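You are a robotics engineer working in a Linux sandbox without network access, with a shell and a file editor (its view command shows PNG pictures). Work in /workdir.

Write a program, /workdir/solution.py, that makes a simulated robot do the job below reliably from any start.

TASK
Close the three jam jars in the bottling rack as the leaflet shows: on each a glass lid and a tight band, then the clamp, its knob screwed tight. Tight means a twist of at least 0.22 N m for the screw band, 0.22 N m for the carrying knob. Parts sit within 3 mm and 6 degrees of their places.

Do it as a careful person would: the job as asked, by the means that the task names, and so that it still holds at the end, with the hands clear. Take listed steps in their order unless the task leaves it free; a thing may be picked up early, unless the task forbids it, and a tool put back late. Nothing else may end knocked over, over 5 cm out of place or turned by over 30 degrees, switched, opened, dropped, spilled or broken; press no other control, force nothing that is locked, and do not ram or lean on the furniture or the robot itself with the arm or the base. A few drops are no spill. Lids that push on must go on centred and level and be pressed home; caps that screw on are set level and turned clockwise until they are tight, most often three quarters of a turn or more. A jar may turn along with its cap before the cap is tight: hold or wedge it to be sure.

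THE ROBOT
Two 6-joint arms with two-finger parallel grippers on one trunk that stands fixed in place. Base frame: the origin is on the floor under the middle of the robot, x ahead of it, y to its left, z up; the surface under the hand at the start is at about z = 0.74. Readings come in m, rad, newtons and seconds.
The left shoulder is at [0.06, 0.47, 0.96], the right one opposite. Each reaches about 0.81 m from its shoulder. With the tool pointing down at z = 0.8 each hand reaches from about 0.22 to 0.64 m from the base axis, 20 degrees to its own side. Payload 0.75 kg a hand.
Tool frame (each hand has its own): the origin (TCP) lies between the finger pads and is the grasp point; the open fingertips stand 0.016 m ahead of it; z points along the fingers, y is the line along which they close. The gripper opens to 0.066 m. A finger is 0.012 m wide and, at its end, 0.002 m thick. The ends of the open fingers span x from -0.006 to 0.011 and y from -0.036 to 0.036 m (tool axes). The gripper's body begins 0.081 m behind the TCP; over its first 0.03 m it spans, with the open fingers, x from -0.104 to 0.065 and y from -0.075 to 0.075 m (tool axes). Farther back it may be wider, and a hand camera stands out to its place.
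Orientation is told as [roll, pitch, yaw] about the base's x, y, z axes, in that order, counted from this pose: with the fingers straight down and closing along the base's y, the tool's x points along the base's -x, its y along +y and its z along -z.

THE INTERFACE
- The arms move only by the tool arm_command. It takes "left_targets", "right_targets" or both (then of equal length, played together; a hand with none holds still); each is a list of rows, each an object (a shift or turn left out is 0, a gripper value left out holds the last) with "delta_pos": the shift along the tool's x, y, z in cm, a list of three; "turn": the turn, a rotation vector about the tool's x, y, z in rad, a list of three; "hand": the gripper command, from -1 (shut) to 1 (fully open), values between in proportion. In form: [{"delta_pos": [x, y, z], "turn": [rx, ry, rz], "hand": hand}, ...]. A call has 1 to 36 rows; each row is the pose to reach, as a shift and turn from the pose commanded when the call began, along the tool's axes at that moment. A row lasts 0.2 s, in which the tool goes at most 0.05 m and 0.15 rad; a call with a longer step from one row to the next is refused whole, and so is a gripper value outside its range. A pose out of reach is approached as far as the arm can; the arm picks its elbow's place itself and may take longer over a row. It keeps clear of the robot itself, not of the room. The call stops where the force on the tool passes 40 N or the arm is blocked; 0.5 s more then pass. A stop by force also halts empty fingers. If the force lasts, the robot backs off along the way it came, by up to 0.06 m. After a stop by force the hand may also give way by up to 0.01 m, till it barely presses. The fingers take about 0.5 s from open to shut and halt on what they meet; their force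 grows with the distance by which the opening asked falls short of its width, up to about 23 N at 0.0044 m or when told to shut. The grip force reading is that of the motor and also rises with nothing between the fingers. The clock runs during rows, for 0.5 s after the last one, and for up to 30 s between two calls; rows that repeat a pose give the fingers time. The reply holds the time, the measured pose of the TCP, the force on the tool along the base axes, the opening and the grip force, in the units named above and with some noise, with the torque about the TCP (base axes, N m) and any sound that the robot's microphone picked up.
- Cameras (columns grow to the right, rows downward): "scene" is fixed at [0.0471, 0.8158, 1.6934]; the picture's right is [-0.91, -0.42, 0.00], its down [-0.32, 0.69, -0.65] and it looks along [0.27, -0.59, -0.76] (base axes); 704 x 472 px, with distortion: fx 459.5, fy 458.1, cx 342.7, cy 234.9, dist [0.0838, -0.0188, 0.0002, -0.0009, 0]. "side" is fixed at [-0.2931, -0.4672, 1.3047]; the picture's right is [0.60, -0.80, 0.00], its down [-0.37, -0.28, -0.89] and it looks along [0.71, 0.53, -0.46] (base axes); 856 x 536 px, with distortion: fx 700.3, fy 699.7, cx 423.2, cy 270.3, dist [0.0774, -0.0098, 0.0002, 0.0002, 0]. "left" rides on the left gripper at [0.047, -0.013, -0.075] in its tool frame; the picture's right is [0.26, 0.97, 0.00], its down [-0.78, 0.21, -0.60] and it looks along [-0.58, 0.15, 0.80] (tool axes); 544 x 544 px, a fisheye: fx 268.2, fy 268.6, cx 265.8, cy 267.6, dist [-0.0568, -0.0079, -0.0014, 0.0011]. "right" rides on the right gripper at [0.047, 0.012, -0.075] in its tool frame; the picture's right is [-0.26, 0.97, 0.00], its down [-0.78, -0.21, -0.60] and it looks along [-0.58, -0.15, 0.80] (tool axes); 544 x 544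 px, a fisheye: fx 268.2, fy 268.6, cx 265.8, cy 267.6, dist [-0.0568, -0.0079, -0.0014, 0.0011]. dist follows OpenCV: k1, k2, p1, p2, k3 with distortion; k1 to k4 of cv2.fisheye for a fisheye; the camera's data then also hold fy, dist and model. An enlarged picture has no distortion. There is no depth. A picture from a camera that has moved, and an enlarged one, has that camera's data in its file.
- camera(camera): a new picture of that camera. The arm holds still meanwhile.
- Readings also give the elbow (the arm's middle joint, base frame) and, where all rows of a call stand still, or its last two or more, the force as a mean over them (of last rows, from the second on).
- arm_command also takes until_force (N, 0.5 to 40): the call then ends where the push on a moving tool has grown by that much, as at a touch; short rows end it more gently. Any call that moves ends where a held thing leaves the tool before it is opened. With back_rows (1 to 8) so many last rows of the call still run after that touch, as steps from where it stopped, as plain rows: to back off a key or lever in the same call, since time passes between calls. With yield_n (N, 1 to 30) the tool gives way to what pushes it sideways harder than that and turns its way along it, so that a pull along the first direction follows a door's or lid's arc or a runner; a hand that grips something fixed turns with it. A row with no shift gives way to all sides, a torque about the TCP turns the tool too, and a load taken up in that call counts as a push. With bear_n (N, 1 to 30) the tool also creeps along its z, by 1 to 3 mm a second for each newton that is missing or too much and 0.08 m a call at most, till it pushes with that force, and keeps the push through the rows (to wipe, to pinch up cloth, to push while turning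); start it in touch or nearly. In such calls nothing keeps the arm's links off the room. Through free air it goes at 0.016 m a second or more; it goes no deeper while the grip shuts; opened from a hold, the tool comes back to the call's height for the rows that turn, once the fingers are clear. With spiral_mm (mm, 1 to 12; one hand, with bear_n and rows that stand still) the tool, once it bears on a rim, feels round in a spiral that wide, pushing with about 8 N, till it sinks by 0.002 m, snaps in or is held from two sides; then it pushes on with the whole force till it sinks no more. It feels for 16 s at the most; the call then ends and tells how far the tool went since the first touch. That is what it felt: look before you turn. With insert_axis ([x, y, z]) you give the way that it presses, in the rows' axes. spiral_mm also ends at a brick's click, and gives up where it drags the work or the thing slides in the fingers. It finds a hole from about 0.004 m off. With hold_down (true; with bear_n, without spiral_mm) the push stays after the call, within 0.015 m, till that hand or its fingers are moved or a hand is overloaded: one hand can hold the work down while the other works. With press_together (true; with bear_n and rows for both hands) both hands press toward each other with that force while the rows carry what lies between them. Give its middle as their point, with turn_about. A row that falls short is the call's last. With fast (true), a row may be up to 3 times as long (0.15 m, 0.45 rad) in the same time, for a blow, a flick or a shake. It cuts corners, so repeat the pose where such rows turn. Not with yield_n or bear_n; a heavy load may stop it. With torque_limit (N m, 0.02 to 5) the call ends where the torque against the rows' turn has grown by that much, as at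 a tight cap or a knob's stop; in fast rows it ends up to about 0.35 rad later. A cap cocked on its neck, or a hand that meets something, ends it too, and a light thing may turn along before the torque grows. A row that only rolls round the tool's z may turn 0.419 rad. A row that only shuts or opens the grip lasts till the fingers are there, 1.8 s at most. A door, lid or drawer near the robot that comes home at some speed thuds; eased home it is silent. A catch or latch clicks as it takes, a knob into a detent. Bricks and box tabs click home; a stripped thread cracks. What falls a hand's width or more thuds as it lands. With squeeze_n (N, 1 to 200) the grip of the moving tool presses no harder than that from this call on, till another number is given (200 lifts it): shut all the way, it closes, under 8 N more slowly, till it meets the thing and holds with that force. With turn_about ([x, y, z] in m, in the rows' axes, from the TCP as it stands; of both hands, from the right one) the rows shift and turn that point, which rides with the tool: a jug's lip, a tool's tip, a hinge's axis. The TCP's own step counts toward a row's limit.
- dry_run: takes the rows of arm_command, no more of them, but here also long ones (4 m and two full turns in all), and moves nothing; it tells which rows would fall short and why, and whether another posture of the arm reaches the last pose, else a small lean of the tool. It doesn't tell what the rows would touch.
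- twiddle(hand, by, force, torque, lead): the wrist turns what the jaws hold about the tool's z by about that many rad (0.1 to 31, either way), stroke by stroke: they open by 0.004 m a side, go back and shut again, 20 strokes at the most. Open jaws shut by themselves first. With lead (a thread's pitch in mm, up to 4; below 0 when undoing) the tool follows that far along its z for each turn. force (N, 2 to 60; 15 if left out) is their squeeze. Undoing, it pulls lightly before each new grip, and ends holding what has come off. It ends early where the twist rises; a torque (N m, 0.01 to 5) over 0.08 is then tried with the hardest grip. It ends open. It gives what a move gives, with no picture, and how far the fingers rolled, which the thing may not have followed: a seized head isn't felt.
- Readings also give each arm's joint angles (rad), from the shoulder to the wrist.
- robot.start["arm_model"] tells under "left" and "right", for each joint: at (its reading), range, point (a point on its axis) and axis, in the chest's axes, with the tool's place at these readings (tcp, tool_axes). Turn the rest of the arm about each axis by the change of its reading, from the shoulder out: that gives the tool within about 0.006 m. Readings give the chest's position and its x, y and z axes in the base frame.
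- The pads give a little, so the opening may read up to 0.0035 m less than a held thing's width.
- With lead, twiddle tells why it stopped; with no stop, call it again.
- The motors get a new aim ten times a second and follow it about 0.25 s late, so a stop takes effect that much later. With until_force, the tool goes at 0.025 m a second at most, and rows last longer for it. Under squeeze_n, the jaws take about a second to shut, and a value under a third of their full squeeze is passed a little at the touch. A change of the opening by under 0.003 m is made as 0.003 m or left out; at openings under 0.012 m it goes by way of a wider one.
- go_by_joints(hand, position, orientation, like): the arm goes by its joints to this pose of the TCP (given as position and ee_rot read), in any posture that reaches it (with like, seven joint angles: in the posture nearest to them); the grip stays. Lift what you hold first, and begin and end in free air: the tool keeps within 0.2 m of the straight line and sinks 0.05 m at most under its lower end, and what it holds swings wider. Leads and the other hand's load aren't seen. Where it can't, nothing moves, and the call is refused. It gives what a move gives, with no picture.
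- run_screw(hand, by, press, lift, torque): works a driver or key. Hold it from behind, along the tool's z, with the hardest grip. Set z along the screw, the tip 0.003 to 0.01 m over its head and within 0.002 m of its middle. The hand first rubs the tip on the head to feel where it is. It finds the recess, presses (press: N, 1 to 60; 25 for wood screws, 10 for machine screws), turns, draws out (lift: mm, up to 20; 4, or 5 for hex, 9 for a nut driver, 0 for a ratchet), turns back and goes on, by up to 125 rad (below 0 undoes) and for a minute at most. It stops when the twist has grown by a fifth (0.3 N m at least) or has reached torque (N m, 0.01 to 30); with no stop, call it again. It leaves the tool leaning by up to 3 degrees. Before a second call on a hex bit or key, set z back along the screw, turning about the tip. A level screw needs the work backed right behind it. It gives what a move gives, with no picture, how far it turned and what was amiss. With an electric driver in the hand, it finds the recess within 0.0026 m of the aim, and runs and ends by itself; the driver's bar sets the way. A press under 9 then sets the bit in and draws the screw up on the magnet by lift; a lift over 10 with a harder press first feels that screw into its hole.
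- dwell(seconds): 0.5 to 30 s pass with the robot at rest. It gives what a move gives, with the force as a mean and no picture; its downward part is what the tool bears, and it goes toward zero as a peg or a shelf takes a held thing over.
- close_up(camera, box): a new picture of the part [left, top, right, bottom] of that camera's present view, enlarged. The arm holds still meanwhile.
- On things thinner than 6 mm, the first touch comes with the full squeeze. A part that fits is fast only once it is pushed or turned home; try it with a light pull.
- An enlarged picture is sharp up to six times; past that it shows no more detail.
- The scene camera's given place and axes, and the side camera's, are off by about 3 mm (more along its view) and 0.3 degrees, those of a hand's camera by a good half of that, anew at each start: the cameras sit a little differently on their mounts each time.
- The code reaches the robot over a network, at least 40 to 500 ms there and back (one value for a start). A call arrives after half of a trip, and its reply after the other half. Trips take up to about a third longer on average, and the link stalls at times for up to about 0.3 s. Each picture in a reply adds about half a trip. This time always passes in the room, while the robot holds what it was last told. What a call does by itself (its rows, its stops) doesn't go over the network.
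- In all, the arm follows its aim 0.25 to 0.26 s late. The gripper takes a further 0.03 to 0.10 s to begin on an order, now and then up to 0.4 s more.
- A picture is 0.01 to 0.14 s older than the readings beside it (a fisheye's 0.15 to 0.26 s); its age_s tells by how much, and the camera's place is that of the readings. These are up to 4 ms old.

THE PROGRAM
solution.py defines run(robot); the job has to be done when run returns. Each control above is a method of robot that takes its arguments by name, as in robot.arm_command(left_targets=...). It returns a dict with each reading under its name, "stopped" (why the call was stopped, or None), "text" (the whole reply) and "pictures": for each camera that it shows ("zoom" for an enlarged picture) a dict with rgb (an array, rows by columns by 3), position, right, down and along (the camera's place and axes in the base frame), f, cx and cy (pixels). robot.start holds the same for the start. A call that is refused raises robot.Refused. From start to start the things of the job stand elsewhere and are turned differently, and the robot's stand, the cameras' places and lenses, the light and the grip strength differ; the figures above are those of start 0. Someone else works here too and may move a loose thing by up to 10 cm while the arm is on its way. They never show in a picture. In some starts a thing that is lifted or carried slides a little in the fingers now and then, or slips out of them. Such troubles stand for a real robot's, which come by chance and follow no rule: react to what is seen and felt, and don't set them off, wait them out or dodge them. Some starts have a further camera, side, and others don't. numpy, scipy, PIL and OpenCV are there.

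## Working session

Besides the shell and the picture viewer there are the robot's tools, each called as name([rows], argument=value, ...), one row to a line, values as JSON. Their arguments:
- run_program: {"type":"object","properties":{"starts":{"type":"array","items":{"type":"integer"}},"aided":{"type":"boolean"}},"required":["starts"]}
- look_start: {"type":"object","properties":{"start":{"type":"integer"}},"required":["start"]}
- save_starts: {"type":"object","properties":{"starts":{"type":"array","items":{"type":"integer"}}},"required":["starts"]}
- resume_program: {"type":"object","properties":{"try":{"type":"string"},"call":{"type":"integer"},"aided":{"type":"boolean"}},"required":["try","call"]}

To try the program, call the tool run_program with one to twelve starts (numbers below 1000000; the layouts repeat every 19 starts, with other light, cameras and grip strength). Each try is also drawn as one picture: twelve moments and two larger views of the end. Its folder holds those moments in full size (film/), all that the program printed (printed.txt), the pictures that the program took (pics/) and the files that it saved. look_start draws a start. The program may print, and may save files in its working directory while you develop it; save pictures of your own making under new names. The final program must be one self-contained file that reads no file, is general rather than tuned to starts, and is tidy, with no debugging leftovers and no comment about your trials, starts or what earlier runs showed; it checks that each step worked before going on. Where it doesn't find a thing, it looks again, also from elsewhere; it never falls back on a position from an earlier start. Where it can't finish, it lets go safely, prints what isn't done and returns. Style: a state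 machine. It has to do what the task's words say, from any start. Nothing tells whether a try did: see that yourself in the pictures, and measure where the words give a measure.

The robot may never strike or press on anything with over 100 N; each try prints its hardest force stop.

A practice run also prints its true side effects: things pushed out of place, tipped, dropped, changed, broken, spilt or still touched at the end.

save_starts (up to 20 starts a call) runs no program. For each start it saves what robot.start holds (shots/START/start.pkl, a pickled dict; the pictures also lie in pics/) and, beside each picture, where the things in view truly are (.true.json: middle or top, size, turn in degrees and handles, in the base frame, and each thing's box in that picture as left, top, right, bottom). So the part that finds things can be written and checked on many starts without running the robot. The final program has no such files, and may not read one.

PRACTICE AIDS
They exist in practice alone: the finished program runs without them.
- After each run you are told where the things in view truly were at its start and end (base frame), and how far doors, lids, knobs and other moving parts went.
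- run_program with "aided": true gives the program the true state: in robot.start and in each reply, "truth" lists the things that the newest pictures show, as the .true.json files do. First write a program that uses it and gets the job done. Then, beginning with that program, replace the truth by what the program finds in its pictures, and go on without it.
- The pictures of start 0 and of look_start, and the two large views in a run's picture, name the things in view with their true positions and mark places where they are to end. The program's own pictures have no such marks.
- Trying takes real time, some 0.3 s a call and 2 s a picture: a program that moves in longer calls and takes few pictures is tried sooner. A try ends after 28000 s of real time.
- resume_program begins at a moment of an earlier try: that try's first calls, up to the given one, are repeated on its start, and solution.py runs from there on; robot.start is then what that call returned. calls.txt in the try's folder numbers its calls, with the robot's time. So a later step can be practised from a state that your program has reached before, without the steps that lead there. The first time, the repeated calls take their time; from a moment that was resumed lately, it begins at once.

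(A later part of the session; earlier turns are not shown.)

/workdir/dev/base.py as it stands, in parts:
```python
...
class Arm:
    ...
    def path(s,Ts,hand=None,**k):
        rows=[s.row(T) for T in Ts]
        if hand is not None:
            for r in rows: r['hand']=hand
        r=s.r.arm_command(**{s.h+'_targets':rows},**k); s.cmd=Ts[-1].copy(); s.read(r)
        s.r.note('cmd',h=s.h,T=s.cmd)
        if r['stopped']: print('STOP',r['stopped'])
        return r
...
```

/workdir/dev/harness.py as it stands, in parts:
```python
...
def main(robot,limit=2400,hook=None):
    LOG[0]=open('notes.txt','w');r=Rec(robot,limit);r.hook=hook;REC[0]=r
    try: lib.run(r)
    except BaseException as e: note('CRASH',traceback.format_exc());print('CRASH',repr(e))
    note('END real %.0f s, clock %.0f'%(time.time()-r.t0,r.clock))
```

```bash
cd /workdir && sed -n 271,530p src/j_*.py; cat dev/harness.py dev/lib.py; cat solution.py | head -20
```

```text
        self.last_seen, missing = None, self.bench.missing(shape)
        for centre, radius, count in regions:
            hand = min(self.hands, key=lambda hand: np.linalg.norm(hand.chain.shoulder - centre))
            views += self.look_around(hand, centre, radius, count)
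            self.bench.find(shape, views)
            if self.bench.missing(shape) < missing:
                return State.CHOOSE
        raise Setback(f'a {shape.name} is not to be seen')

    def approach(self):
        """Goes over the part and looks whether it still lies there."""
        hand, grasp, part = self.transfer.hand, self.transfer.grasp, self.part
        self.use(hand)
        self.aim = part.T @ grasp
        hand.travel(raised(self.aim, part.over(self.aim) + 25 * MM), self.transfer.grip.opening)
        seen = self.bench.measure(self.look(), part, 2.5, 4, 4)
        self.lose_track()
        if not seen:
            self.aim = None
            raise Setback(f'the {part.shape.name} is not where it was')
        self.part = seen = seen.levelled(5 * DEG)
        change = gap(self.aim, seen.T @ grasp)
        if np.linalg.norm(change[3:]) > 8 * DEG:
            self.keep_track(seen)
            raise Setback(f'the {part.shape.name} lies otherwise than it seemed')
        self.aim = seen.T @ grasp if hand.slack(seen.T @ grasp) > -0.03 else shifted(self.aim, change[:3])
        return State.GRASP

    def grasp(self):
        """Lowers the open fingers around the part, shuts them and lifts it."""
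        hand, grip, tool, name = self.hand, self.transfer.grip, self.aim, self.part.shape.name
        way_out, clear = unit(UP - tool[:3, 1] * tool[2, 1]), self.part.over(tool) + 4 * MM
        hand.move(shifted(tool, way_out * (clear + 10 * MM)), learn=0.6)
        hand.move(shifted(tool, way_out * clear), learn=0.6)
        hand.settle(shifted(tool, way_out * clear), TIPS, 2, 3)
        hand.move(raised(tool, MM))
        note('  down', apply(hand.tool, TIPS) - apply(tool, TIPS), hand.arm.force * MM)  # dev
        hand.settle(tool, TIPS, 1.3, 1.5)
        if np.linalg.norm(apply(hand.tool, TIPS) - apply(tool, TIPS)) > 4 * MM:
            raise Setback(f'the fingers do not get down to the {name}')
        hand.grip(0)
        note('  shut', hand.arm.opening / MM, apply(hand.tool, TIPS) - apply(tool, TIPS), self.part)  # dev
        if not -11 * MM < hand.arm.opening - grip.width < 2 * MM:
            raise Setback(f'the fingers have missed the {name}')
        hand.held, hand.held_width = self.part.moved(inv(hand.tool)), hand.arm.opening
        hand.held.T[1, 3] -= apply(hand.held.T, UP * grip.height)[1]
        hand.move(raised(hand.tool, 30 * MM), 10 * MM)
        self.aim = None
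        self.check_hold()
        return State.CARRY

    def tool_at(self, height):
        """The tool's pose when the part that it holds is so high over where it is to go."""
        return raised(self.bench.rack.T @ self.transfer.landing, height) @ inv(self.hand.held.T)

    def offset(self, height=0):
        """How far the foot of the held part is from being so high over where it is to go."""
        return ((self.hand.tool - self.tool_at(height)) @ self.hand.held.T)[:3, 3]

    def carry(self):
        """Carries the part over its place or, if it cannot be put there as it is held, over free ground."""
        hand, transfer = self.hand, self.transfer
        cost, T = transfer.target.best_turn(hand, transfer.grip.opening)
        if cost == np.inf or self.tries > 2:
            terrain = Terrain(self.bench.board, self.bench.things(), self.bench.failed_tools)
            stations = sum(way_stations(hand.held.shape, self.bench.board, terrain), [])
            transfer.target = min(stations, key=lambda station: station.best_turn(hand, transfer.grip.opening)[0])
            cost, T = transfer.target.best_turn(hand, transfer.grip.opening)
        note('  place cost', cost, T[:3, 3])  # dev
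        transfer.landing = inv(self.bench.rack.T) @ T
        self.aim = self.tool_at(0)
        hand.travel(hand.aloft(self.aim))
        seen = self.check_hold()
        if np.linalg.norm(gap(self.aim, self.tool_at(0))[3:]) > 8 * DEG or transfer.target.is_seat and not seen:
            raise Setback(f'the {hand.held.shape.name} has turned in the fingers')
        return State.ALIGN

    def align(self):
        """Lines the part up by sight, just over its place."""
        hand, target = self.hand, self.transfer.target
        hand.move(self.tool_at(target.entry + 24 * MM), 20 * MM)
        hand.move(self.tool_at(target.entry + 14 * MM), learn=0.6)
        self.check_hold()
        hand.move(self.tool_at(target.entry + 5 * MM), learn=0.6)
        for _ in range(3 * target.is_seat):
            hand.settle(self.tool_at(target.entry + 5 * MM), hand.held.T[:3, 3], 0.7, 3)
            self.check_hold()
            note('  hover', self.offset())  # dev
            if np.linalg.norm(self.offset()[:2]) < MM:
                break
        return State.LOWER

    def lower(self):
        """Sets the part down, trying first whether a deep seat takes it in, and lets go."""
        hand, target, shape = self.hand, self.transfer.target, self.hand.held.shape
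        for height in [target.entry - 9 * MM] * (target.entry > 0.02) + [shape.slides * target.is_seat]:
            hand.move(self.tool_at(height), 4 * MM)
            note('  down', self.offset(height), hand.arm.force * MM)  # dev
            if self.offset(height)[2] > 1.2 * MM:
                hand.move(self.tool_at(height - min(self.offset(height)[2], 4 * MM)), 2 * MM)
            self.calibration.loosen(0.1 * target.is_seat)
            self.check_hold()
            note('  down', self.offset(height), hand.arm.force * MM)  # dev
            if self.offset(height)[2] > 4 * MM and target.is_seat:
                raise Setback(f'the {shape.name} does not go down on its seat')
        part = hand.held.moved(hand.tool).levelled(30 * DEG)
        self.release()
        self.aim, self.last_seen = None, part.middle
        if target.is_seat:
            return State.INSPECT
        part.T[2, 3] = (target.falls_to or target).T[2, 3]
        self.keep_track(part)
        return State.CHOOSE

    def inspect(self):
        """Sees whether the part that has just left the fingers sits on its seat."""
        seat, shape, measure = self.seat, self.seat.shape, self.bench.measure
        expected = Thing(shape, self.bench.rack.T @ self.transfer.landing)
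        view = self.look(expected)
        expected.T = self.bench.rack.T @ self.transfer.landing
        seen = measure(view, expected, 2, 3, 5) or clearest(
            measure(view, expected.moved(pose(p=UP * height)), 6, 12, 15) for height in (4 * MM, shape.entry))
        if not seen:
            raise Setback(f'the {shape.name} is not on its seat')
        off = gap(expected.T, seen.T)
        note('  seated', off[:3], tilt(seen.T) / DEG, off[5] / DEG)  # dev
        if np.linalg.norm(off[:3]) > 4 * MM or tilt(seen.T) > 7 * DEG or (shape is CLAMP and abs(off[5]) > 3.5 * DEG):
            self.keep_track(seen)
            raise Setback(f'the {shape.name} sits badly')
        seat.part, self.last_seen = Thing(shape, self.transfer.landing), None
        return State.CHOOSE

    def sight(self):
        """Sees where the part that is being screwed down is now; returns its height in the rack."""
        seat = self.seat
        self.calibration.loosen(0.2)
        view = self.look()
        seen = self.bench.measure(view, self.bench.seated(seat), [1.2, 1.2, 2], 2, 14)
        if not seen:
            return None
        foot = apply(inv(self.bench.rack.T), seen.T[:3, 3])
        seat.part.T = shifted(seat.part.T, 0.6 * (foot - seat.part.T[:3, 3]))
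        return foot[2]

    def wrench(self, spin, height=0):
        """The tool's pose around the part that is being screwed down."""
        return raised(self.stroke.tool(self.bench.seated(self.seat), spin), height)

    def engage(self):
        """Puts the open fingers around a band or the knob."""
        part = self.bench.seated(self.seat)
        self.stroke = stroke = Stroke(self.hands, part, self.bench.terrain(part.middle))
        if not stroke.worth:
            raise Setback(f'no hand can turn the {part.shape.name}')
        hand = stroke.hand
        note(' stroke', hand.side, stroke.lean / DEG, *((np.array([stroke.start, stroke.end]) - heading(hand.chain.shoulder - part.middle)) / DEG))  # dev
        self.use(hand)
        self.aim = self.wrench(stroke.end)
        hand.travel(self.wrench(stroke.end, 30 * MM), stroke.opening)
        if self.sight() is None:
            self.seat.vacate()
            self.last_seen = part.middle
            raise Setback(f'the {part.shape.name} is no longer on its seat')
        hand.move(self.wrench(stroke.end, 17 * MM), learn=0.6)
        hand.settle(self.wrench(stroke.end, 17 * MM), TIPS, 1.5, 3)
        hand.move(self.wrench(stroke.end))
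        return State.TWIST

    def sweep(self, end, pitch=0, **options):
        """Swings the hand round the part to a heading, sinking by the pitch with each turn."""
        hand, start = self.hand, self.stroke.spin
        spins = np.linspace(start, end, int(abs(end - start) / (7 * DEG)) + 2)[1:]
        tools = [self.wrench(spin, (spin - start) / (2 * np.pi) * pitch) for spin in spins]
        if not hand.arm.follow([hand.chain.joints(hand.reading_for(tool)) for tool in tools], **options):
            end += wrap(heading(hand.tool[:, 0]) - end)
            self.stroke.stops += 1
        if hand.arm.hindered or self.stroke.stops > 12:
            raise Setback(f'the {hand.side} arm is held up')
        self.stroke.spin = end
        return start - end

    def twist(self):
        """One stroke: swings back, grips, and turns clockwise till the stroke ends or the part resists."""
        hand, seat, stroke = self.hand, self.seat, self.stroke
        while stroke.spin < stroke.start:
            self.sweep(stroke.start, learn=0.3)
        if stroke.count % 3 == 0:
            self.sight()
        stroke.count += 1
        hand.settle(self.wrench(stroke.spin), TIPS, 1.6, 2.5)
        hand.grip(0)
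        resistance, wary = 0, stroke.resisted > 0
        while resistance < 3 and stroke.spin > stroke.end + DEG:
            if abs(hand.arm.opening + 1.5 * MM - stroke.grip.width) > 3.5 * MM:
                raise Setback(f'the fingers do not sit on the {seat.shape.name}')
            step = min(max(seat.turn_left - 70 * DEG, 14 * DEG), stroke.spin - stroke.end)
            step = self.sweep(stroke.spin - (5 * DEG if wary else step), seat.shape.pitch)
            seat.turned += step
            seat.part.T = raised(seat.part.T, -seat.shape.pitch * step / (2 * np.pi)) @ pose(rot_z(-step))
            twist = stroke.twist(hand.arm.moment[2])
            resistance = resistance + int(twist > 0.22) + int(twist > 0.34) if twist > 0.08 else 0
            wary |= twist > 0.15
            note('  turn %d: %.0f w%.1f Mz %.2f %.2f lag %.1f' % (stroke.count, seat.turned / DEG, hand.arm.opening / MM, hand.arm.moment[2], twist, wrap(heading(hand.tool[:, 0]) - stroke.spin) / DEG), hand.arm.force * MM, apply(hand.tool, TIPS) - apply(self.wrench(stroke.spin), TIPS), self.bench.seated(seat))  # dev
        hand.grip(stroke.opening)
        stroke.resisted = stroke.resisted + 1 if resistance >= 3 else 0
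        return State.VERIFY if stroke.resisted == 2 or seat.turn_left < -3 * np.pi else State.TWIST

    def verify(self):
        """Sees whether the part that resisted two strokes has also run all the way down its thread."""
        seat = self.seat
        self.hand.move(raised(self.hand.tool, 25 * MM), 7 * MM)
        height = self.sight()
        note('  height', height and (height - seat.tight_height) / MM)  # dev
        if height and height > seat.T[2, 3] - 1.5 * MM:
            self.keep_track(self.bench.seated(seat))
            seat.vacate()
            raise Setback(f'the {seat.shape.name} has not caught its thread')
        if not height or height > seat.tight_height + 2.5 * MM or not self.stroke.resisted:
            seat.turned = 0
            raise Setback(f'the {seat.shape.name} is not tight')
        seat.tight = True
        return State.CHOOSE

    def recover(self):
        """After a setback: goes on with what the hand holds, or frees it and goes on from what is known."""
        hand, over_seat = self.hand, False
        if self.aim is not None:
            self.bench.failed_tools.append(self.aim)
        self.aim = None
        self.calibration.loosen(0.4)
        if hand.held and (hand.has_dropped or self.tries > 5):
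            self.last_seen, hand.held = hand.held.moved(hand.tool).middle, None
            target = self.transfer.target
            over_seat = target.is_seat and np.linalg.norm((self.last_seen - target.T[:3, 3])[:2]) < 0.03
        if not hand.held and not hand.parked:
            self.release()
        if not self.located:
            return State.LOCATE
        if hand.held:
            return State.CARRY
        return State.INSPECT if over_seat else State.CHOOSE if self.surveyed else State.SURVEY

    def finish(self):
        for hand in self.hands:
            hand.park()
        return State.END


def run(robot):
    Job(robot).run()
"""dev wrapper: logs every call, keeps truth for the notes, real-time limit, checkpoints."""
import os
os.environ['OMP_NUM_THREADS']=os.environ['OPENBLAS_NUM_THREADS']='1'
import sys,traceback; sys.path.insert(0,'/workdir/dev')
import lib
from lib import *
cv2.setNumThreads(1)
class Rec:
    def __init__(s,robot,limit,log=True):
        s.r=robot; s.start=s.last=robot.start; s.Refused=robot.Refused; s.f=open('log.pkl' if log else os.devnull,'wb'); pickle.dump(('start',{},robot.start),s.f); s.n=0; s.t0=time.time(); s.limit=limit; s.clock=0; s.hook=None; s.seen(robot.start)
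    def seen(s,r):
        s.clock=r.get('clock',s.clock)
        if 'truth' in r: TRUTH[:]=true_things(r['truth'])
    def note(s,name,**k): pickle.dump((name,k,None),s.f); s.f.flush()
    def checkpoint(s,job,state):
        k=[t for t in TRUTH if t.shape is RACK]
        if k and state.name=='CHOOSE' and not OFFSET.any(): OFFSET[:]=job.bench.rack.middle-k[0].middle
        if s.hook: s.hook(job,state)
    def __getattr__(s,n):
        def call(**k):
            s.n+=1
            if time.time()-s.t0>s.limit or os.path.exists('/workdir/STOP'): raise SystemExit('time limit')
            try: r=getattr(s.r,n)(**k)
            except s.Refused as e:
                pickle.dump(('refused',k,str(e)),s.f); raise
            pickle.dump((n,k,r),s.f); s.f.flush(); s.last=r; s.seen(r)
            extra=[l for l in r['text'].split('\n') if l and ('reach' in l or not l.startswith(('left','right','chest','clock','stops so','hardest press')))]
            if n not in('camera','close_up') and extra: note(' ## %d'%s.n,n,' | '.join(extra)[:160])
            return r
        return call
def main(robot,limit=2400,hook=None):
    LOG[0]=open('notes.txt','w');r=Rec(robot,limit);r.hook=hook;REC[0]=r
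    try: lib.run(r)
    except BaseException as e: note('CRASH',traceback.format_exc());print('CRASH',repr(e))
    note('END real %.0f s, clock %.0f'%(time.time()-r.t0,r.clock))
import glob,pickle,time,sys
for _f in sorted(glob.glob('/workdir/src/*.py')): exec(compile(open(_f).read(),_f,'exec'))
from plot import panel,grid
np.set_printoptions(precision=3,suppress=True,linewidth=170)
def load(fn):
    out=[]
    with open(fn,'rb') as f:
        while True:
            try: out.append(pickle.load(f))
            except Exception: return out
def rpy(a): return Rotation.from_euler('xyz',a).as_matrix()@TOOL_DOWN
NAMES={'plum jam jar':(JAR,30),'glass lid':(LID,0),'screw band':(BAND,0),'three-armed clamp':(CLAMP,90),'carrying knob':(KNOB,0),'bottling rack':(RACK,90),'preserving board':(BOARD,0)}
def true_things(tr):
    out=[]
    for t in tr:
        if t['name'] in NAMES:
            s,y=NAMES[t['name']];T=pose(rot_z((t['yaw']+y)*DEG),np.array(t['centre'])-[0,0,s.height/2])
            if s is CLAMP: T=T@pose(p=[-0.0155,0,0])
            th=Thing(s,T);th.tilt=t['tilt'];out.append(th)
    return out
def draw(view,things,others=(),S=2,crop=None,size=None):
    tr=Trace(view,things,others,3)
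    im=np.clip(view.rgb[...,::-1],0,255).astype(np.uint8);o=np.zeros(2)
    if crop is not None:
        c,h=crop;o=np.array(c)-h;S=size/(2*h);dim=(size,size)
    else: dim=(int(im.shape[1]*S),int(im.shape[0]*S))
    im=cv2.warpAffine(im,np.array([[S,0,-o[0]*S],[0,S,-o[1]*S]],float),dim,flags=cv2.INTER_CUBIC)
    if len(tr.points):
        for u,s in zip(tr.pixels,tr.support()):
            cv2.circle(im,tuple(np.round((u-o)*S*16).astype(int)),16,(0,255,0) if s>0.3 else (255,0,255),-1,cv2.LINE_AA,4)
    return im

TRUTH=[];OFFSET=np.zeros(3);LOG=[sys.stdout]
def fmt(a):
    if isinstance(a,Thing):
        o='%s%s t%.0f'%(a.shape.name,fmt(a.middle),tilt(a.T)/DEG);c=[t for t in TRUTH if t.shape is a.shape]
        if c:
            t=min(c,key=lambda t:np.linalg.norm(t.middle-a.middle));o+=' <err%s t%d'%(fmt(a.middle-t.middle-OFFSET),t.tilt)
            if a.shape in(JAR,CLAMP,RACK,BOARD) and t.tilt<20: o+=' y%.1f'%(wrap(heading(a.T[:,0])-heading(t.T[:,0]),a.shape.period or np.pi)/DEG)
            o+='>'
        return o
    if isinstance(a,np.ndarray): return '('+' '.join(('%.1f' if abs(x)<.02 else '%.0f')%(x*1e3) for x in a)+')'
    if isinstance(a,(float,np.floating)): return '%.2f'%a
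    return str(a)
REC=[None]
def record(name,**k):
    if REC[0]: REC[0].note(name,n=REC[0].n,**k)
def note(*a): print(*map(fmt,a),file=LOG[0],flush=True)
import sys,os; sys.path.insert(0,'/workdir/dev')
import harness
from lib import *
def run(robot):
    r=harness.Rec(robot,600);arm=Arm(r,'left');ch=arm.chain
    def show(tag):
        rep=r.last;q=np.delete(rep['left_joint angles'],2)*ch.senses
        print(tag,((q-ch.joints(arm.command))*1e3).round().astype(int),np.round(arm.force),fmt(gap(arm.command,arm.reading)))
    for bend in (0.33,0.8):
        q=np.array([-0.6,1.12-bend/2,bend+ch.crook,0.4,1.0,0.2])
        T=ch.pose(q);print('bend',bend,T[:3,3])
        arm.jump(raised(T,0.012));show('start')
        arm.send(line(arm.command,T,0.004,1));show('down')
        for i in range(5): arm.send([arm.command]);show('still1')
        for i in range(3): arm.send([arm.command]*6);show('still6')
        for i in range(5): arm.jump(arm.command);show('jump')
        for i in range(6): arm.send([raised(arm.command,-0.002)]);show('-2')
        for i in range(6): arm.jump(raised(arm.command,-0.002));show('j-2')
```

```bash
cd /workdir && cat > solution.py <<'E'
import sys,os; sys.path.insert(0,'/workdir/dev')
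import harness
def hook(job,state): job.MOST_CHOICES=40
def run(robot): harness.main(robot,3600,hook)
E
cp solution.py dev/wrapper.py; rm -f STOP; df -h /workdir | tail -1; du -sh runs; cp -r src backup/src_017
```

```text
/dev/vda        252G  5.6G   76G   7% /
4.0G	runs
```

run_program(starts=[21,32,43,26], aided=true)

```text
start 21: the program ran to its end; ended at 1359 s after 745 calls; force stops 12, the hardest at 40 N; side effects: none; picture: runs/017_start21/film.png
truly, at the start (base frame, m): plum jam jar middle [0.71, 0.203, 0.783], turned -14.0 degrees; glass lid middle [0.375, 0.28, 0.754], turned -169.0 degrees; plum jam jar middle [0.601, 0.279, 0.789], turned 158.0 degrees; glass lid middle [0.458, 0.239, 0.759], turned -12.0 degrees; plum jam jar middle [0.436, 0.398, 0.789], turned 2.0 degrees; glass lid middle [0.336, 0.374, 0.747], turned 125.0 degrees; three-armed clamp middle [0.618, -0.1, 0.76], turned -90.0 degrees; screw band middle [0.331, -0.052, 0.75], turned -134.0 degrees; screw band middle [0.332, -0.148, 0.75], turned 48.0 degrees; screw band middle [0.483, -0.125, 0.762], turned 76.0 degrees; carrying knob middle [0.608, -0.208, 0.769], turned 104.0 degrees; bottling rack middle [0.495, 0.1, 0.814], turned -90.0 degrees; preserving board middle [0.535, 0.1, 0.746], turned -90.0 degrees
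truly, at the end (base frame, m): plum jam jar middle [0.464, 0.153, 0.799], turned -93.0 degrees; glass lid middle [0.465, 0.153, 0.837], turned 107.0 degrees; plum jam jar middle [0.557, 0.1, 0.799], turned -153.0 degrees; glass lid middle [0.557, 0.1, 0.837], turned 45.0 degrees; plum jam jar middle [0.464, 0.046, 0.799], turned -153.0 degrees; glass lid middle [0.464, 0.046, 0.837], turned -178.0 degrees; three-armed clamp middle [0.488, 0.112, 0.856], turned 30.0 degrees; screw band middle [0.557, 0.1, 0.836], turned 55.0 degrees; screw band middle [0.464, 0.153, 0.836], turned -82.0 degrees; screw band middle [0.464, 0.046, 0.836], turned -155.0 degrees; carrying knob middle [0.495, 0.1, 0.881], turned -174.0 degrees
truly, parts that move: linen top drawer slides from 0 (shut) to 230 (open) mm: 0 at the start, 0 to 0 on the way, 0 at the end; linen second drawer slides from 0 (shut) to 230 (open) mm: 0 at the start, 0 to 0 on the way, 0 at the end
approach: the jar is not where it was
grasp: the fingers have missed the jar
carry: the left arm is held up
lower: the jar does not go down on its seat
the jars are closed and clamped

start 32: the program ran to its end; ended at 1643 s after 856 calls; force stops 10, the hardest at 40 N; side effects: none; picture: runs/017_start32/film.png
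truly, at the start (base frame, m): plum jam jar middle [0.4, 0.244, 0.789], turned 93.0 degrees; glass lid middle [0.455, 0.421, 0.753], turned 1.0 degrees; plum jam jar middle [0.343, 0.361, 0.777], turned 165.0 degrees; glass lid middle [0.457, 0.315, 0.759], turned 53.0 degrees; plum jam jar middle [0.742, 0.224, 0.765], turned 21.0 degrees; glass lid middle [0.586, 0.265, 0.759], turned -110.0 degrees; three-armed clamp middle [0.64, -0.147, 0.76], turned 45.0 degrees; screw band middle [0.333, -0.08, 0.75], turned -107.0 degrees; screw band middle [0.369, -0.184, 0.757], turned 142.0 degrees; screw band middle [0.507, -0.148, 0.762], turned 112.0 degrees; carrying knob middle [0.428, -0.044, 0.769], turned -91.0 degrees; bottling rack middle [0.495, 0.1, 0.814], turned -90.0 degrees; preserving board middle [0.535, 0.1, 0.746], turned -90.0 degrees; pointed tree half middle [0.39, -0.168, 0.579], turned -90.0 degrees; peppermint stick middle [0.46, -0.185, 0.567], turned -90.0 degrees; chocolate chimney middle [0.458, -0.108, 0.552], turned -90.0 degrees
truly, at the end (base frame, m): plum jam jar middle [0.558, 0.099, 0.799], turned 148.0 degrees; glass lid middle [0.465, 0.045, 0.837], turned -143.0 degrees; plum jam jar middle [0.465, 0.153, 0.799], turned -153.0 degrees; glass lid middle [0.465, 0.153, 0.837], turned 52.0 degrees; plum jam jar middle [0.465, 0.045, 0.799], turned 149.0 degrees; glass lid middle [0.558, 0.098, 0.837], turned -75.0 degrees; three-armed clamp middle [0.488, 0.111, 0.856], turned 30.0 degrees; screw band middle [0.558, 0.099, 0.836], turned 87.0 degrees; screw band middle [0.465, 0.153, 0.836], turned -134.0 degrees; screw band middle [0.465, 0.045, 0.836], turned -13.0 degrees; carrying knob middle [0.496, 0.099, 0.881], turned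 -135.0 degrees
truly, parts that move: linen top drawer slides from 0 (shut) to 230 (open) mm: 0 at the start, 0 to 0 on the way, 0 at the end
carry: the left arm is held up
carry: the jar has turned in the fingers
search: a lid is not to be seen
approach: the lid lies otherwise than it seemed
approach: the lid lies otherwise than it seemed
approach: the clamp is not where it was
the jars are closed and clamped

start 43: the program ran to its end; ended at 1489 s after 759 calls; force stops 2, the hardest at 40 N; side effects: none; picture: runs/017_start43/film.png
truly, at the start (base frame, m): plum jam jar middle [0.35, 0.303, 0.781], turned 143.0 degrees; glass lid middle [0.462, 0.421, 0.754], turned 141.0 degrees; plum jam jar middle [0.725, 0.223, 0.781], turned 92.0 degrees; glass lid middle [0.692, 0.384, 0.755], turned -115.0 degrees; plum jam jar middle [0.59, 0.389, 0.789], turned 104.0 degrees; glass lid middle [0.368, 0.412, 0.75], turned -42.0 degrees; three-armed clamp middle [0.594, -0.112, 0.76], turned -66.0 degrees; screw band middle [0.464, -0.219, 0.759], turned -163.0 degrees; screw band middle [0.455, -0.134, 0.762], turned 68.0 degrees; screw band middle [0.34, -0.062, 0.75], turned -39.0 degrees; carrying knob middle [0.386, -0.227, 0.757], turned 155.0 degrees; bottling rack middle [0.495, 0.1, 0.814], turned -90.0 degrees; preserving board middle [0.535, 0.1, 0.746], turned -90.0 degrees
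truly, at the end (base frame, m): plum jam jar middle [0.464, 0.154, 0.799], turned 87.0 degrees; glass lid middle [0.556, 0.1, 0.837], turned 11.0 degrees; plum jam jar middle [0.464, 0.047, 0.799], turned -153.0 degrees; glass lid middle [0.464, 0.047, 0.837], turned -97.0 degrees; plum jam jar middle [0.557, 0.1, 0.799], turned 27.0 degrees; glass lid middle [0.464, 0.153, 0.837], turned -129.0 degrees; three-armed clamp middle [0.509, 0.101, 0.856], turned -90.0 degrees; screw band middle [0.464, 0.047, 0.836], turned 149.0 degrees; screw band middle [0.464, 0.154, 0.836], turned -124.0 degrees; screw band middle [0.557, 0.1, 0.836], turned 136.0 degrees; carrying knob middle [0.495, 0.1, 0.881], turned -176.0 degrees
truly, parts that move: linen top drawer slides from 0 (shut) to 230 (open) mm: 0 at the start, 0 to 0 on the way, 0 at the end
carry: the lid has turned in the fingers
lower: the lid does not go down on its seat
the jars are closed and clamped

start 26: the program ran to its end; ended at 1480 s after 720 calls; force stops 3, the hardest at 40 N; side effects: none; picture: runs/017_start26/film.png
truly, at the start (base frame, m): plum jam jar middle [0.46, 0.265, 0.789], turned 73.0 degrees; glass lid middle [0.494, 0.369, 0.759], turned -11.0 degrees; plum jam jar middle [0.313, 0.285, 0.765], turned 173.0 degrees; glass lid middle [0.572, 0.384, 0.759], turned -115.0 degrees; plum jam jar middle [0.65, 0.193, 0.789], turned -10.0 degrees; glass lid middle [0.652, 0.269, 0.759], turned 105.0 degrees; three-armed clamp middle [0.618, -0.1, 0.76], turned -90.0 degrees; screw band middle [0.371, -0.123, 0.758], turned 170.0 degrees; screw band middle [0.436, -0.219, 0.759], turned 99.0 degrees; screw band middle [0.516, -0.22, 0.759], turned 137.0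 degrees; carrying knob middle [0.357, -0.019, 0.757], turned -172.0 degrees; bottling rack middle [0.495, 0.1, 0.814], turned -90.0 degrees; preserving board middle [0.535, 0.1, 0.746], turned -90.0 degrees; gingerbread wall middle [0.48, 0.345, 0.564], turned -90.0 degrees; gingerbread gable middle [0.59, 0.345, 0.587], turned -90.0 degrees; gingerbread figure middle [0.42, 0.303, 0.567], turned -90.0 degrees
truly, at the end (base frame, m): plum jam jar middle [0.558, 0.099, 0.799], turned 28.0 degrees; glass lid middle [0.464, 0.045, 0.837], turned -7.0 degrees; plum jam jar middle [0.465, 0.153, 0.799], turned 88.0 degrees; glass lid middle [0.557, 0.099, 0.837], turned -89.0 degrees; plum jam jar middle [0.465, 0.045, 0.799], turned -92.0 degrees; glass lid middle [0.465, 0.153, 0.837], turned 41.0 degrees; three-armed clamp middle [0.488, 0.111, 0.856], turned 31.0 degrees; screw band middle [0.558, 0.099, 0.836], turned 59.0 degrees; screw band middle [0.465, 0.045, 0.836], turned 48.0 degrees; screw band middle [0.465, 0.153, 0.836], turned 40.0 degrees; carrying knob middle [0.496, 0.099, 0.881], turned -179.0 degrees
truly, parts that move: linen top drawer slides from 0 (shut) to 230 (open) mm: 0 at the start, 0 to 0 on the way, 0 at the end
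approach: the jar is not where it was
the jars are closed and clamped
```

```bash
cd /workdir && cat dev/ctx.sh && grep -n "SETBACK" runs/017_*/notes.txt && tail -qn1 runs/017_*/notes.txt && bash dev/ctx.sh 017_start21 "fingers have missed" 14 6
```

```text
#!/bin/bash
# run pattern before after
grep -v "  cand\|  turn " /workdir/runs/$1/notes.txt | grep -m${5:-1} -B$3 -A$4 -- "$2" | cut -c1-175
runs/017_start21/notes.txt:41:!!! SETBACK the jar is not where it was
runs/017_start21/notes.txt:148:!!! SETBACK the fingers have missed the jar
runs/017_start21/notes.txt:182:!!! SETBACK the left arm is held up
runs/017_start21/notes.txt:207:!!! SETBACK the jar does not go down on its seat
runs/017_start26/notes.txt:44:!!! SETBACK the jar is not where it was
runs/017_start32/notes.txt:183:!!! SETBACK the left arm is held up
runs/017_start32/notes.txt:230:!!! SETBACK the jar has turned in the fingers
runs/017_start32/notes.txt:400:!!! SETBACK a lid is not to be seen
runs/017_start32/notes.txt:426:!!! SETBACK the lid lies otherwise than it seemed
runs/017_start32/notes.txt:433:!!! SETBACK the lid lies otherwise than it seemed
runs/017_start32/notes.txt:778:!!! SETBACK the clamp is not where it was
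runs/017_start43/notes.txt:289:!!! SETBACK the lid has turned in the fingers
runs/017_start43/notes.txt:307:!!! SETBACK the lid does not go down on its seat
END real 1767 s, clock 1359
END real 1968 s, clock 1480
END real 2343 s, clock 1643
END real 2055 s, clock 1489
INSPECT t=249 #117
 look #118 (-0.1 0.0 -1.3 0.8 1.1 -0.3)  rack n378 q0.34 x10 board n73 q0.69 x1
  measure n152 q0.44 x0.5 (0.8 0.0 0.2 25 11.0 -11.5) jar(464 48 799) t2 <err(-0.2 -0.4 0.2) t0 y-0.5>
  seated (0.4 0.9 0.2) 1.56 -0.66
CHOOSE t=249 #118
 route jar(710 206 780) t21 <err(1.0 0.8 -2.7) t18 y7.5> 2.43 left h63 lean54 (463 155 762)
APPROACH t=249 #118
 look #120 (0.4 -0.0 2.5 0.5 -1.8 0.2)  rack n0 q0.00 x0 board n35 q0.71 x6
  measure n200 q0.39 x3.0 (-1.3 0.1 -1.7 -41 -55 -81) jar(709 206 779) t18 <err(-0.3 0.9 -4.4) t18 y1.8>
GRASP t=261 #120
  settle (-0.5 0.4 -2.2) #123
  down (-0.6 0.4 -2.5) (0.5 -0.9 4.1)
  settle (-0.6 0.4 -1.7) #129
  shut 46.60 (1.9 0.0 1.3) jar(709 206 779) t18 <err(-4.3 1.9 -4.4) t19 y-14.2>
!!! SETBACK the fingers have missed the jar
RECOVER t=273 #130
CHOOSE t=278 #134
SEARCH t=278 #134
 look #136 (-0.7 0.0 -0.0 -0.7 0.1 -0.9)  rack n491 q0.41 x1 board n107 q0.70 x0
 look #138 (-0.1 -0.0 -0.3 0.1 -0.2 1.0)  rack n315 q0.45 x2 board n75 q0.68 x0
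 look #140 (0.0 0.1 -0.0 1.0 0.4 -0.6)  rack n13 q0.55 x0 board n76 q0.69 x0
```

View /workdir/runs/017_start21/film.png

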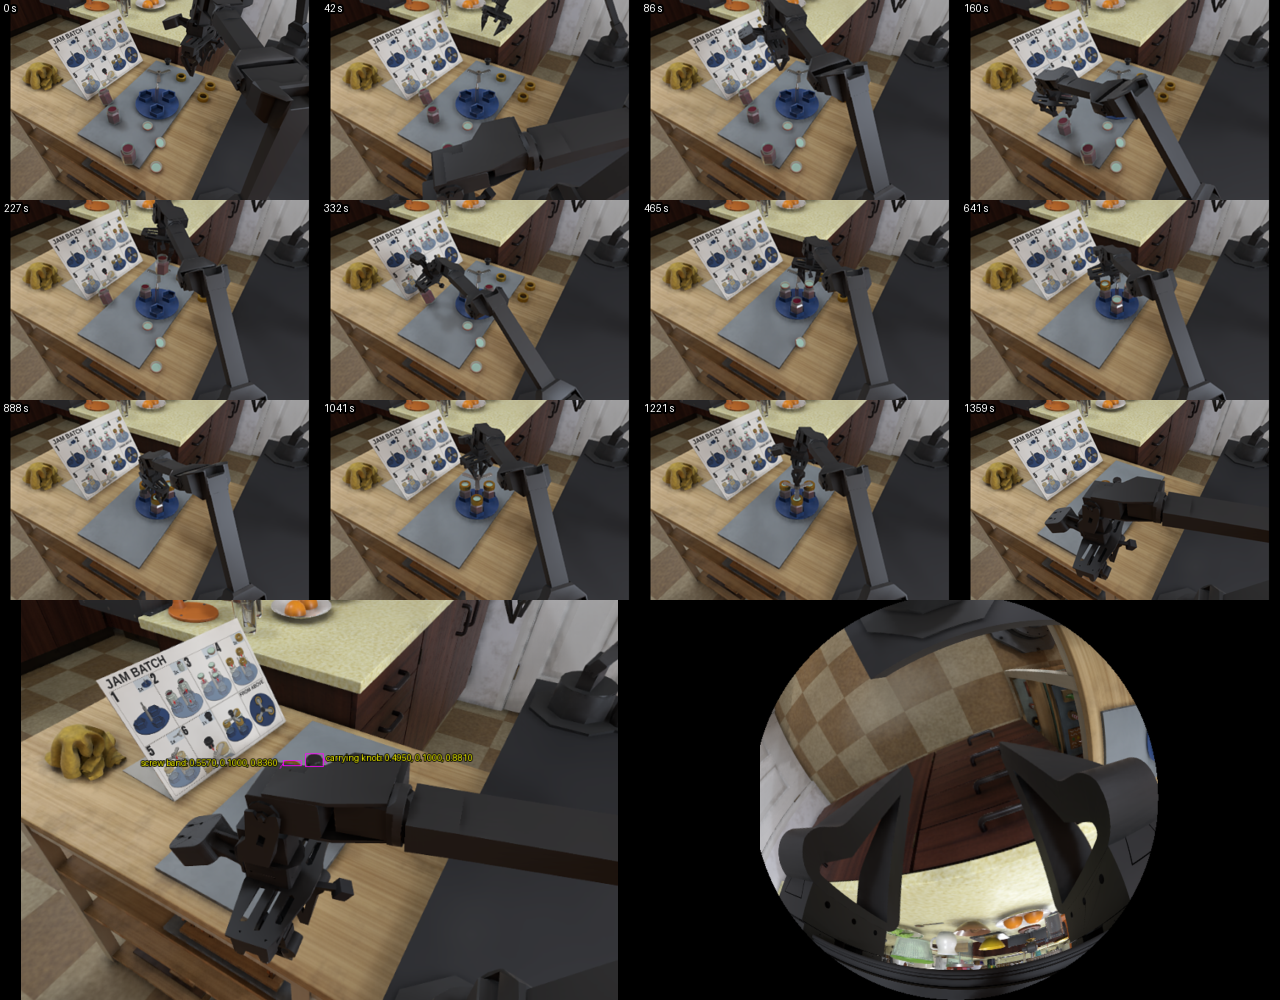

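```bash
cd /workdir && sed -n 155,250p runs/017_start21/notes.txt | grep -v "  cand" | cut -c1-170
```

```text
CHOOSE t=296 #140
 route jar(712 202 781) t17 <err(-0.0 0.8 -0.9) t17 y0.2> 2.85 left h63 lean54 (463 155 762)
APPROACH t=296 #140
 look #142 (-0.1 -0.1 -0.7 -0.0 -0.1 -0.9)  rack n0 q0.00 x0 board n32 q0.67 x2
  measure n200 q0.38 x0.6 (0.8 0.4 0.6 -10.9 38 19.5) jar(713 203 782) t19 <err(0.8 1.3 -0.3) t17 y1.5>
GRASP t=315 #142
  settle (-0.2 1.0 -1.3) #144
  down (0.9 1.0 0.1) (1.2 -0.7 4.7)
  settle (0.4 0.1 0.2) #146
  shut 42.50 (-0.1 0.0 0.5) jar(713 203 782) t19 <err(0.8 1.3 -1.3) t19 y0.5>
 ## 148 arm_command stopped in row 4 (left hand): the force on the tool passed its limit at 40 N (the readings are from after the stop); the commanded pose is now the mea
   resync #149
 ## 150 arm_command stopped in row 3 (left hand): the force on the tool passed its limit at 40 N (the readings are from after the stop); the commanded pose is now the mea
   resync #151
 look #153 (1.0 -0.0 0.3 0.5 -3.0 -0.3)  rack n0 q0.00 x0 board n35 q0.67 x9
  measure n189 q0.41 x1.7 (-2.1 0.5 0.1 16.9 -6.9 12.5) jar(713 201 814) t19 <err(1.6 1.1 1.6) t19 y1.1>
CARRY t=328 #153
  place cost 0.79 (463 155 762)
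 ## 154 arm_command stopped in row 4 (left hand): the force on the tool passed its limit at 40 N (the readings are from after the stop); the commanded pose is now the mea
   resync #155
 ## 156 arm_command stopped in row 4 (left hand): the force on the tool passed its limit at 40 N (the readings are from after the stop); the commanded pose is now the mea
   resync #157
 ## 158 arm_command stopped in row 3 (left hand): the force on the tool passed its limit at 40 N (the readings are from after the stop); the commanded pose is now the mea
   resync #159
 ## 160 arm_command stopped in row 4 (left hand): the force on the tool passed its limit at 40 N (the readings are from after the stop); the commanded pose is now the mea
!!! SETBACK the left arm is held up
RECOVER t=337 #160
CARRY t=337 #160
  place cost 0.79 (463 155 762)
   resync #161
 ## 162 arm_command stopped in row 4 (left hand): the force on the tool passed its limit at 40 N (the readings are from after the stop); the commanded pose is now the mea
   resync #163
 ## 164 arm_command stopped in row 4 (left hand): the force on the tool passed its limit at 40 N (the readings are from after the stop); the commanded pose is now the mea
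   resync #165
 ## 166 arm_command stopped in row 4 (left hand): the force on the tool passed its limit at 40 N (the readings are from after the stop); the commanded pose is now the mea
   resync #167
 look #169 (-0.3 -0.0 -0.3 -0.4 1.7 1.0)  rack n184 q0.39 x0 board n52 q0.69 x0
  measure n189 q0.36 x0.1 (-0.4 -0.3 0.1 5.5 -3.7 5.3) jar(462 155 963) t0 <err(-0.7 -0.7 -0.2) t1 y0.7>
ALIGN t=350 #169
 look #172 (0.3 0.1 0.1 1.3 -1.9 -0.1)  rack n291 q0.40 x1 board n56 q0.66 x0
  measure n188 q0.40 x0.0 (-0.1 -0.0 0.1 0.6 0.1 -3.4) jar(464 155 835) t1 <err(-0.4 0.2 0.3) t1 y0.0>
  settle (0.1 -0.3 0.0) #174
 look #175 (0.1 -0.2 -0.1 -0.0 -0.5 -0.8)  rack n296 q0.41 x2 board n51 q0.56 x0
  measure n189 q0.41 x0.0 (-0.1 -0.0 0.0 -0.2 -1.5 -1.2) jar(464 156 826) t0 <err(-0.5 0.4 0.3) t1 y-0.0>
  hover (0.8 -0.4 27)
LOWER t=358 #175
  down (0.6 -1.7 5.0) (-13.7 16.5 8.4)
 look #178 (0.0 -0.1 0.1 -0.3 -0.5 -0.3)  rack n280 q0.42 x1 board n53 q0.52 x1
  measure n139 q0.38 x0.2 (-0.6 -0.1 0.1 -1.9 15.3 2.8) jar(465 155 818) t1 <err(-0.9 0.3 -0.4) t1 y-0.2>
  down (0.9 -1.4 5.7) (-8.2 6.8 13.2)
!!! SETBACK the jar does not go down on its seat
RECOVER t=362 #178
CARRY t=362 #178
  place cost 2.30 (463 155 762)
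 look #181 (-0.1 0.3 -0.5 0.6 0.7 1.4)  rack n282 q0.40 x1 board n65 q0.67 x0
  measure n189 q0.42 x0.1 (0.0 0.1 -0.1 11.5 2.8 7.3) jar(464 157 959) t2 <err(0.3 -1.0 0.5) t2 y-0.0>
ALIGN t=372 #181
 look #184 (-0.0 0.0 0.5 2.0 -1.3 0.5)  rack n300 q0.45 x2 board n52 q0.66 x1
  measure n189 q0.44 x0.1 (-0.0 -0.4 -0.2 -6.7 -1.5 -6.8) jar(464 154 836) t1 <err(-0.5 -0.4 0.9) t1 y-0.1>
  settle (0.4 0.4 -0.5) #188
 look #189 (0.0 0.1 -0.1 1.4 -0.2 0.3)  rack n317 q0.44 x1 board n54 q0.66 x0
  measure n188 q0.44 x0.0 (-0.0 -0.1 -0.1 0.0 -0.1 2.0) jar(464 153 826) t0 <err(0.1 -0.8 0.9) t1 y0.2>
  hover (0.6 -0.7 27)
LOWER t=381 #189
  down (0.9 0.7 4.7) (2.4 2.7 9.5)
 look #192 (-0.0 0.0 -0.0 -0.4 0.1 -0.0)  rack n262 q0.19 x3 board n55 q0.05 x6
 look #193 (0.0 0.1 0.3 0.3 -1.1 -0.1)  rack n257 q0.44 x1 board n54 q0.68 x0
  measure n111 q0.42 x1.6 (-0.2 1.5 0.2 59 8.8 -20.0) jar(464 154 808) t4 <err(-0.6 -0.8 0.3) t3 y-1.6>
  down (0.6 2.1 -3.7) (-22 11.3 14.3)
  down (0.6 1.4 0.2) (2.8 0.4 4.6)
 look #195 (0.1 0.1 0.0 0.5 -1.2 0.1)  rack n263 q0.45 x1 board n56 q0.63 x0
  measure n100 q0.40 x0.1 (0.0 0.3 -0.0 8.1 -0.2 -6.8) jar(464 155 799) t1 <err(0.2 -0.0 0.5) t0 y-1.8>
  down (0.5 1.1 0.5) (2.8 0.4 4.6)
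INSPECT t=393 #199
 look #200 (-0.1 0.0 -1.2 0.1 1.8 -0.0)  rack n430 q0.45 x7 board n76 q0.62 x1
  measure n128 q0.46 x0.6 (0.4 0.9 0.9 -1.4 1.4 32) jar(463 156 800) t0 <err(-0.0 0.5 0.9) t0 y0.3>
  seated (0.4 0.9 0.9) 0.12 1.86
CHOOSE t=393 #200
 route lid(457 241 759) t0 <err(-0.3 -0.2 -0.2) t0> 0.25 left h7 lean12 (557 103 830)
APPROACH t=393 #200
 look #202 (-0.1 0.1 1.1 -2.4 -0.1 0.0)  rack n376 q0.38 x1 board n66 q0.62 x0
  measure n136 q0.49 x0.3 (-1.1 -0.2 -0.7 -11.0 6.8 0.0) lid(456 241 758) t1 <err(-1.4 -0.4 -0.9) t0>
GRASP t=402 #202
  settle (-0.4 -1.1 1.5) #204
  down (-0.2 -0.6 0.1) (4.3 -1.9 5.0)
  settle (-0.2 -0.6 0.1) #205
  shut 40.90 (-0.8 -0.5 -0.6) lid(456 241 758) t0 <err(-0.4 -0.4 -0.9) t0>
 look #208 (0.0 -0.0 -0.6 0.4 0.1 -0.1)  rack n309 q0.38 x3 board n56 q0.59 x1
  measure n112 q0.55 x0.4 (0.0 0.5 1.0 -1.2 10.1 0.5) lid(458 240 795) t0 <err(-1.3 -0.1 -0.4) t0>
CARRY t=410 #208
  place cost 0.05 (557 103 830)
 look #210 (-0.5 0.3 0.9 0.4 1.0 1.2)  rack n635 q0.38 x7 board n53 q0.68 x1
  measure n112 q0.53 x0.1 (-0.2 0.2 -0.1 2.2 15.0 0.4) lid(555 103 925) t2 <err(0.7 -0.7 1.3) t1>
ALIGN t=416 #210
```

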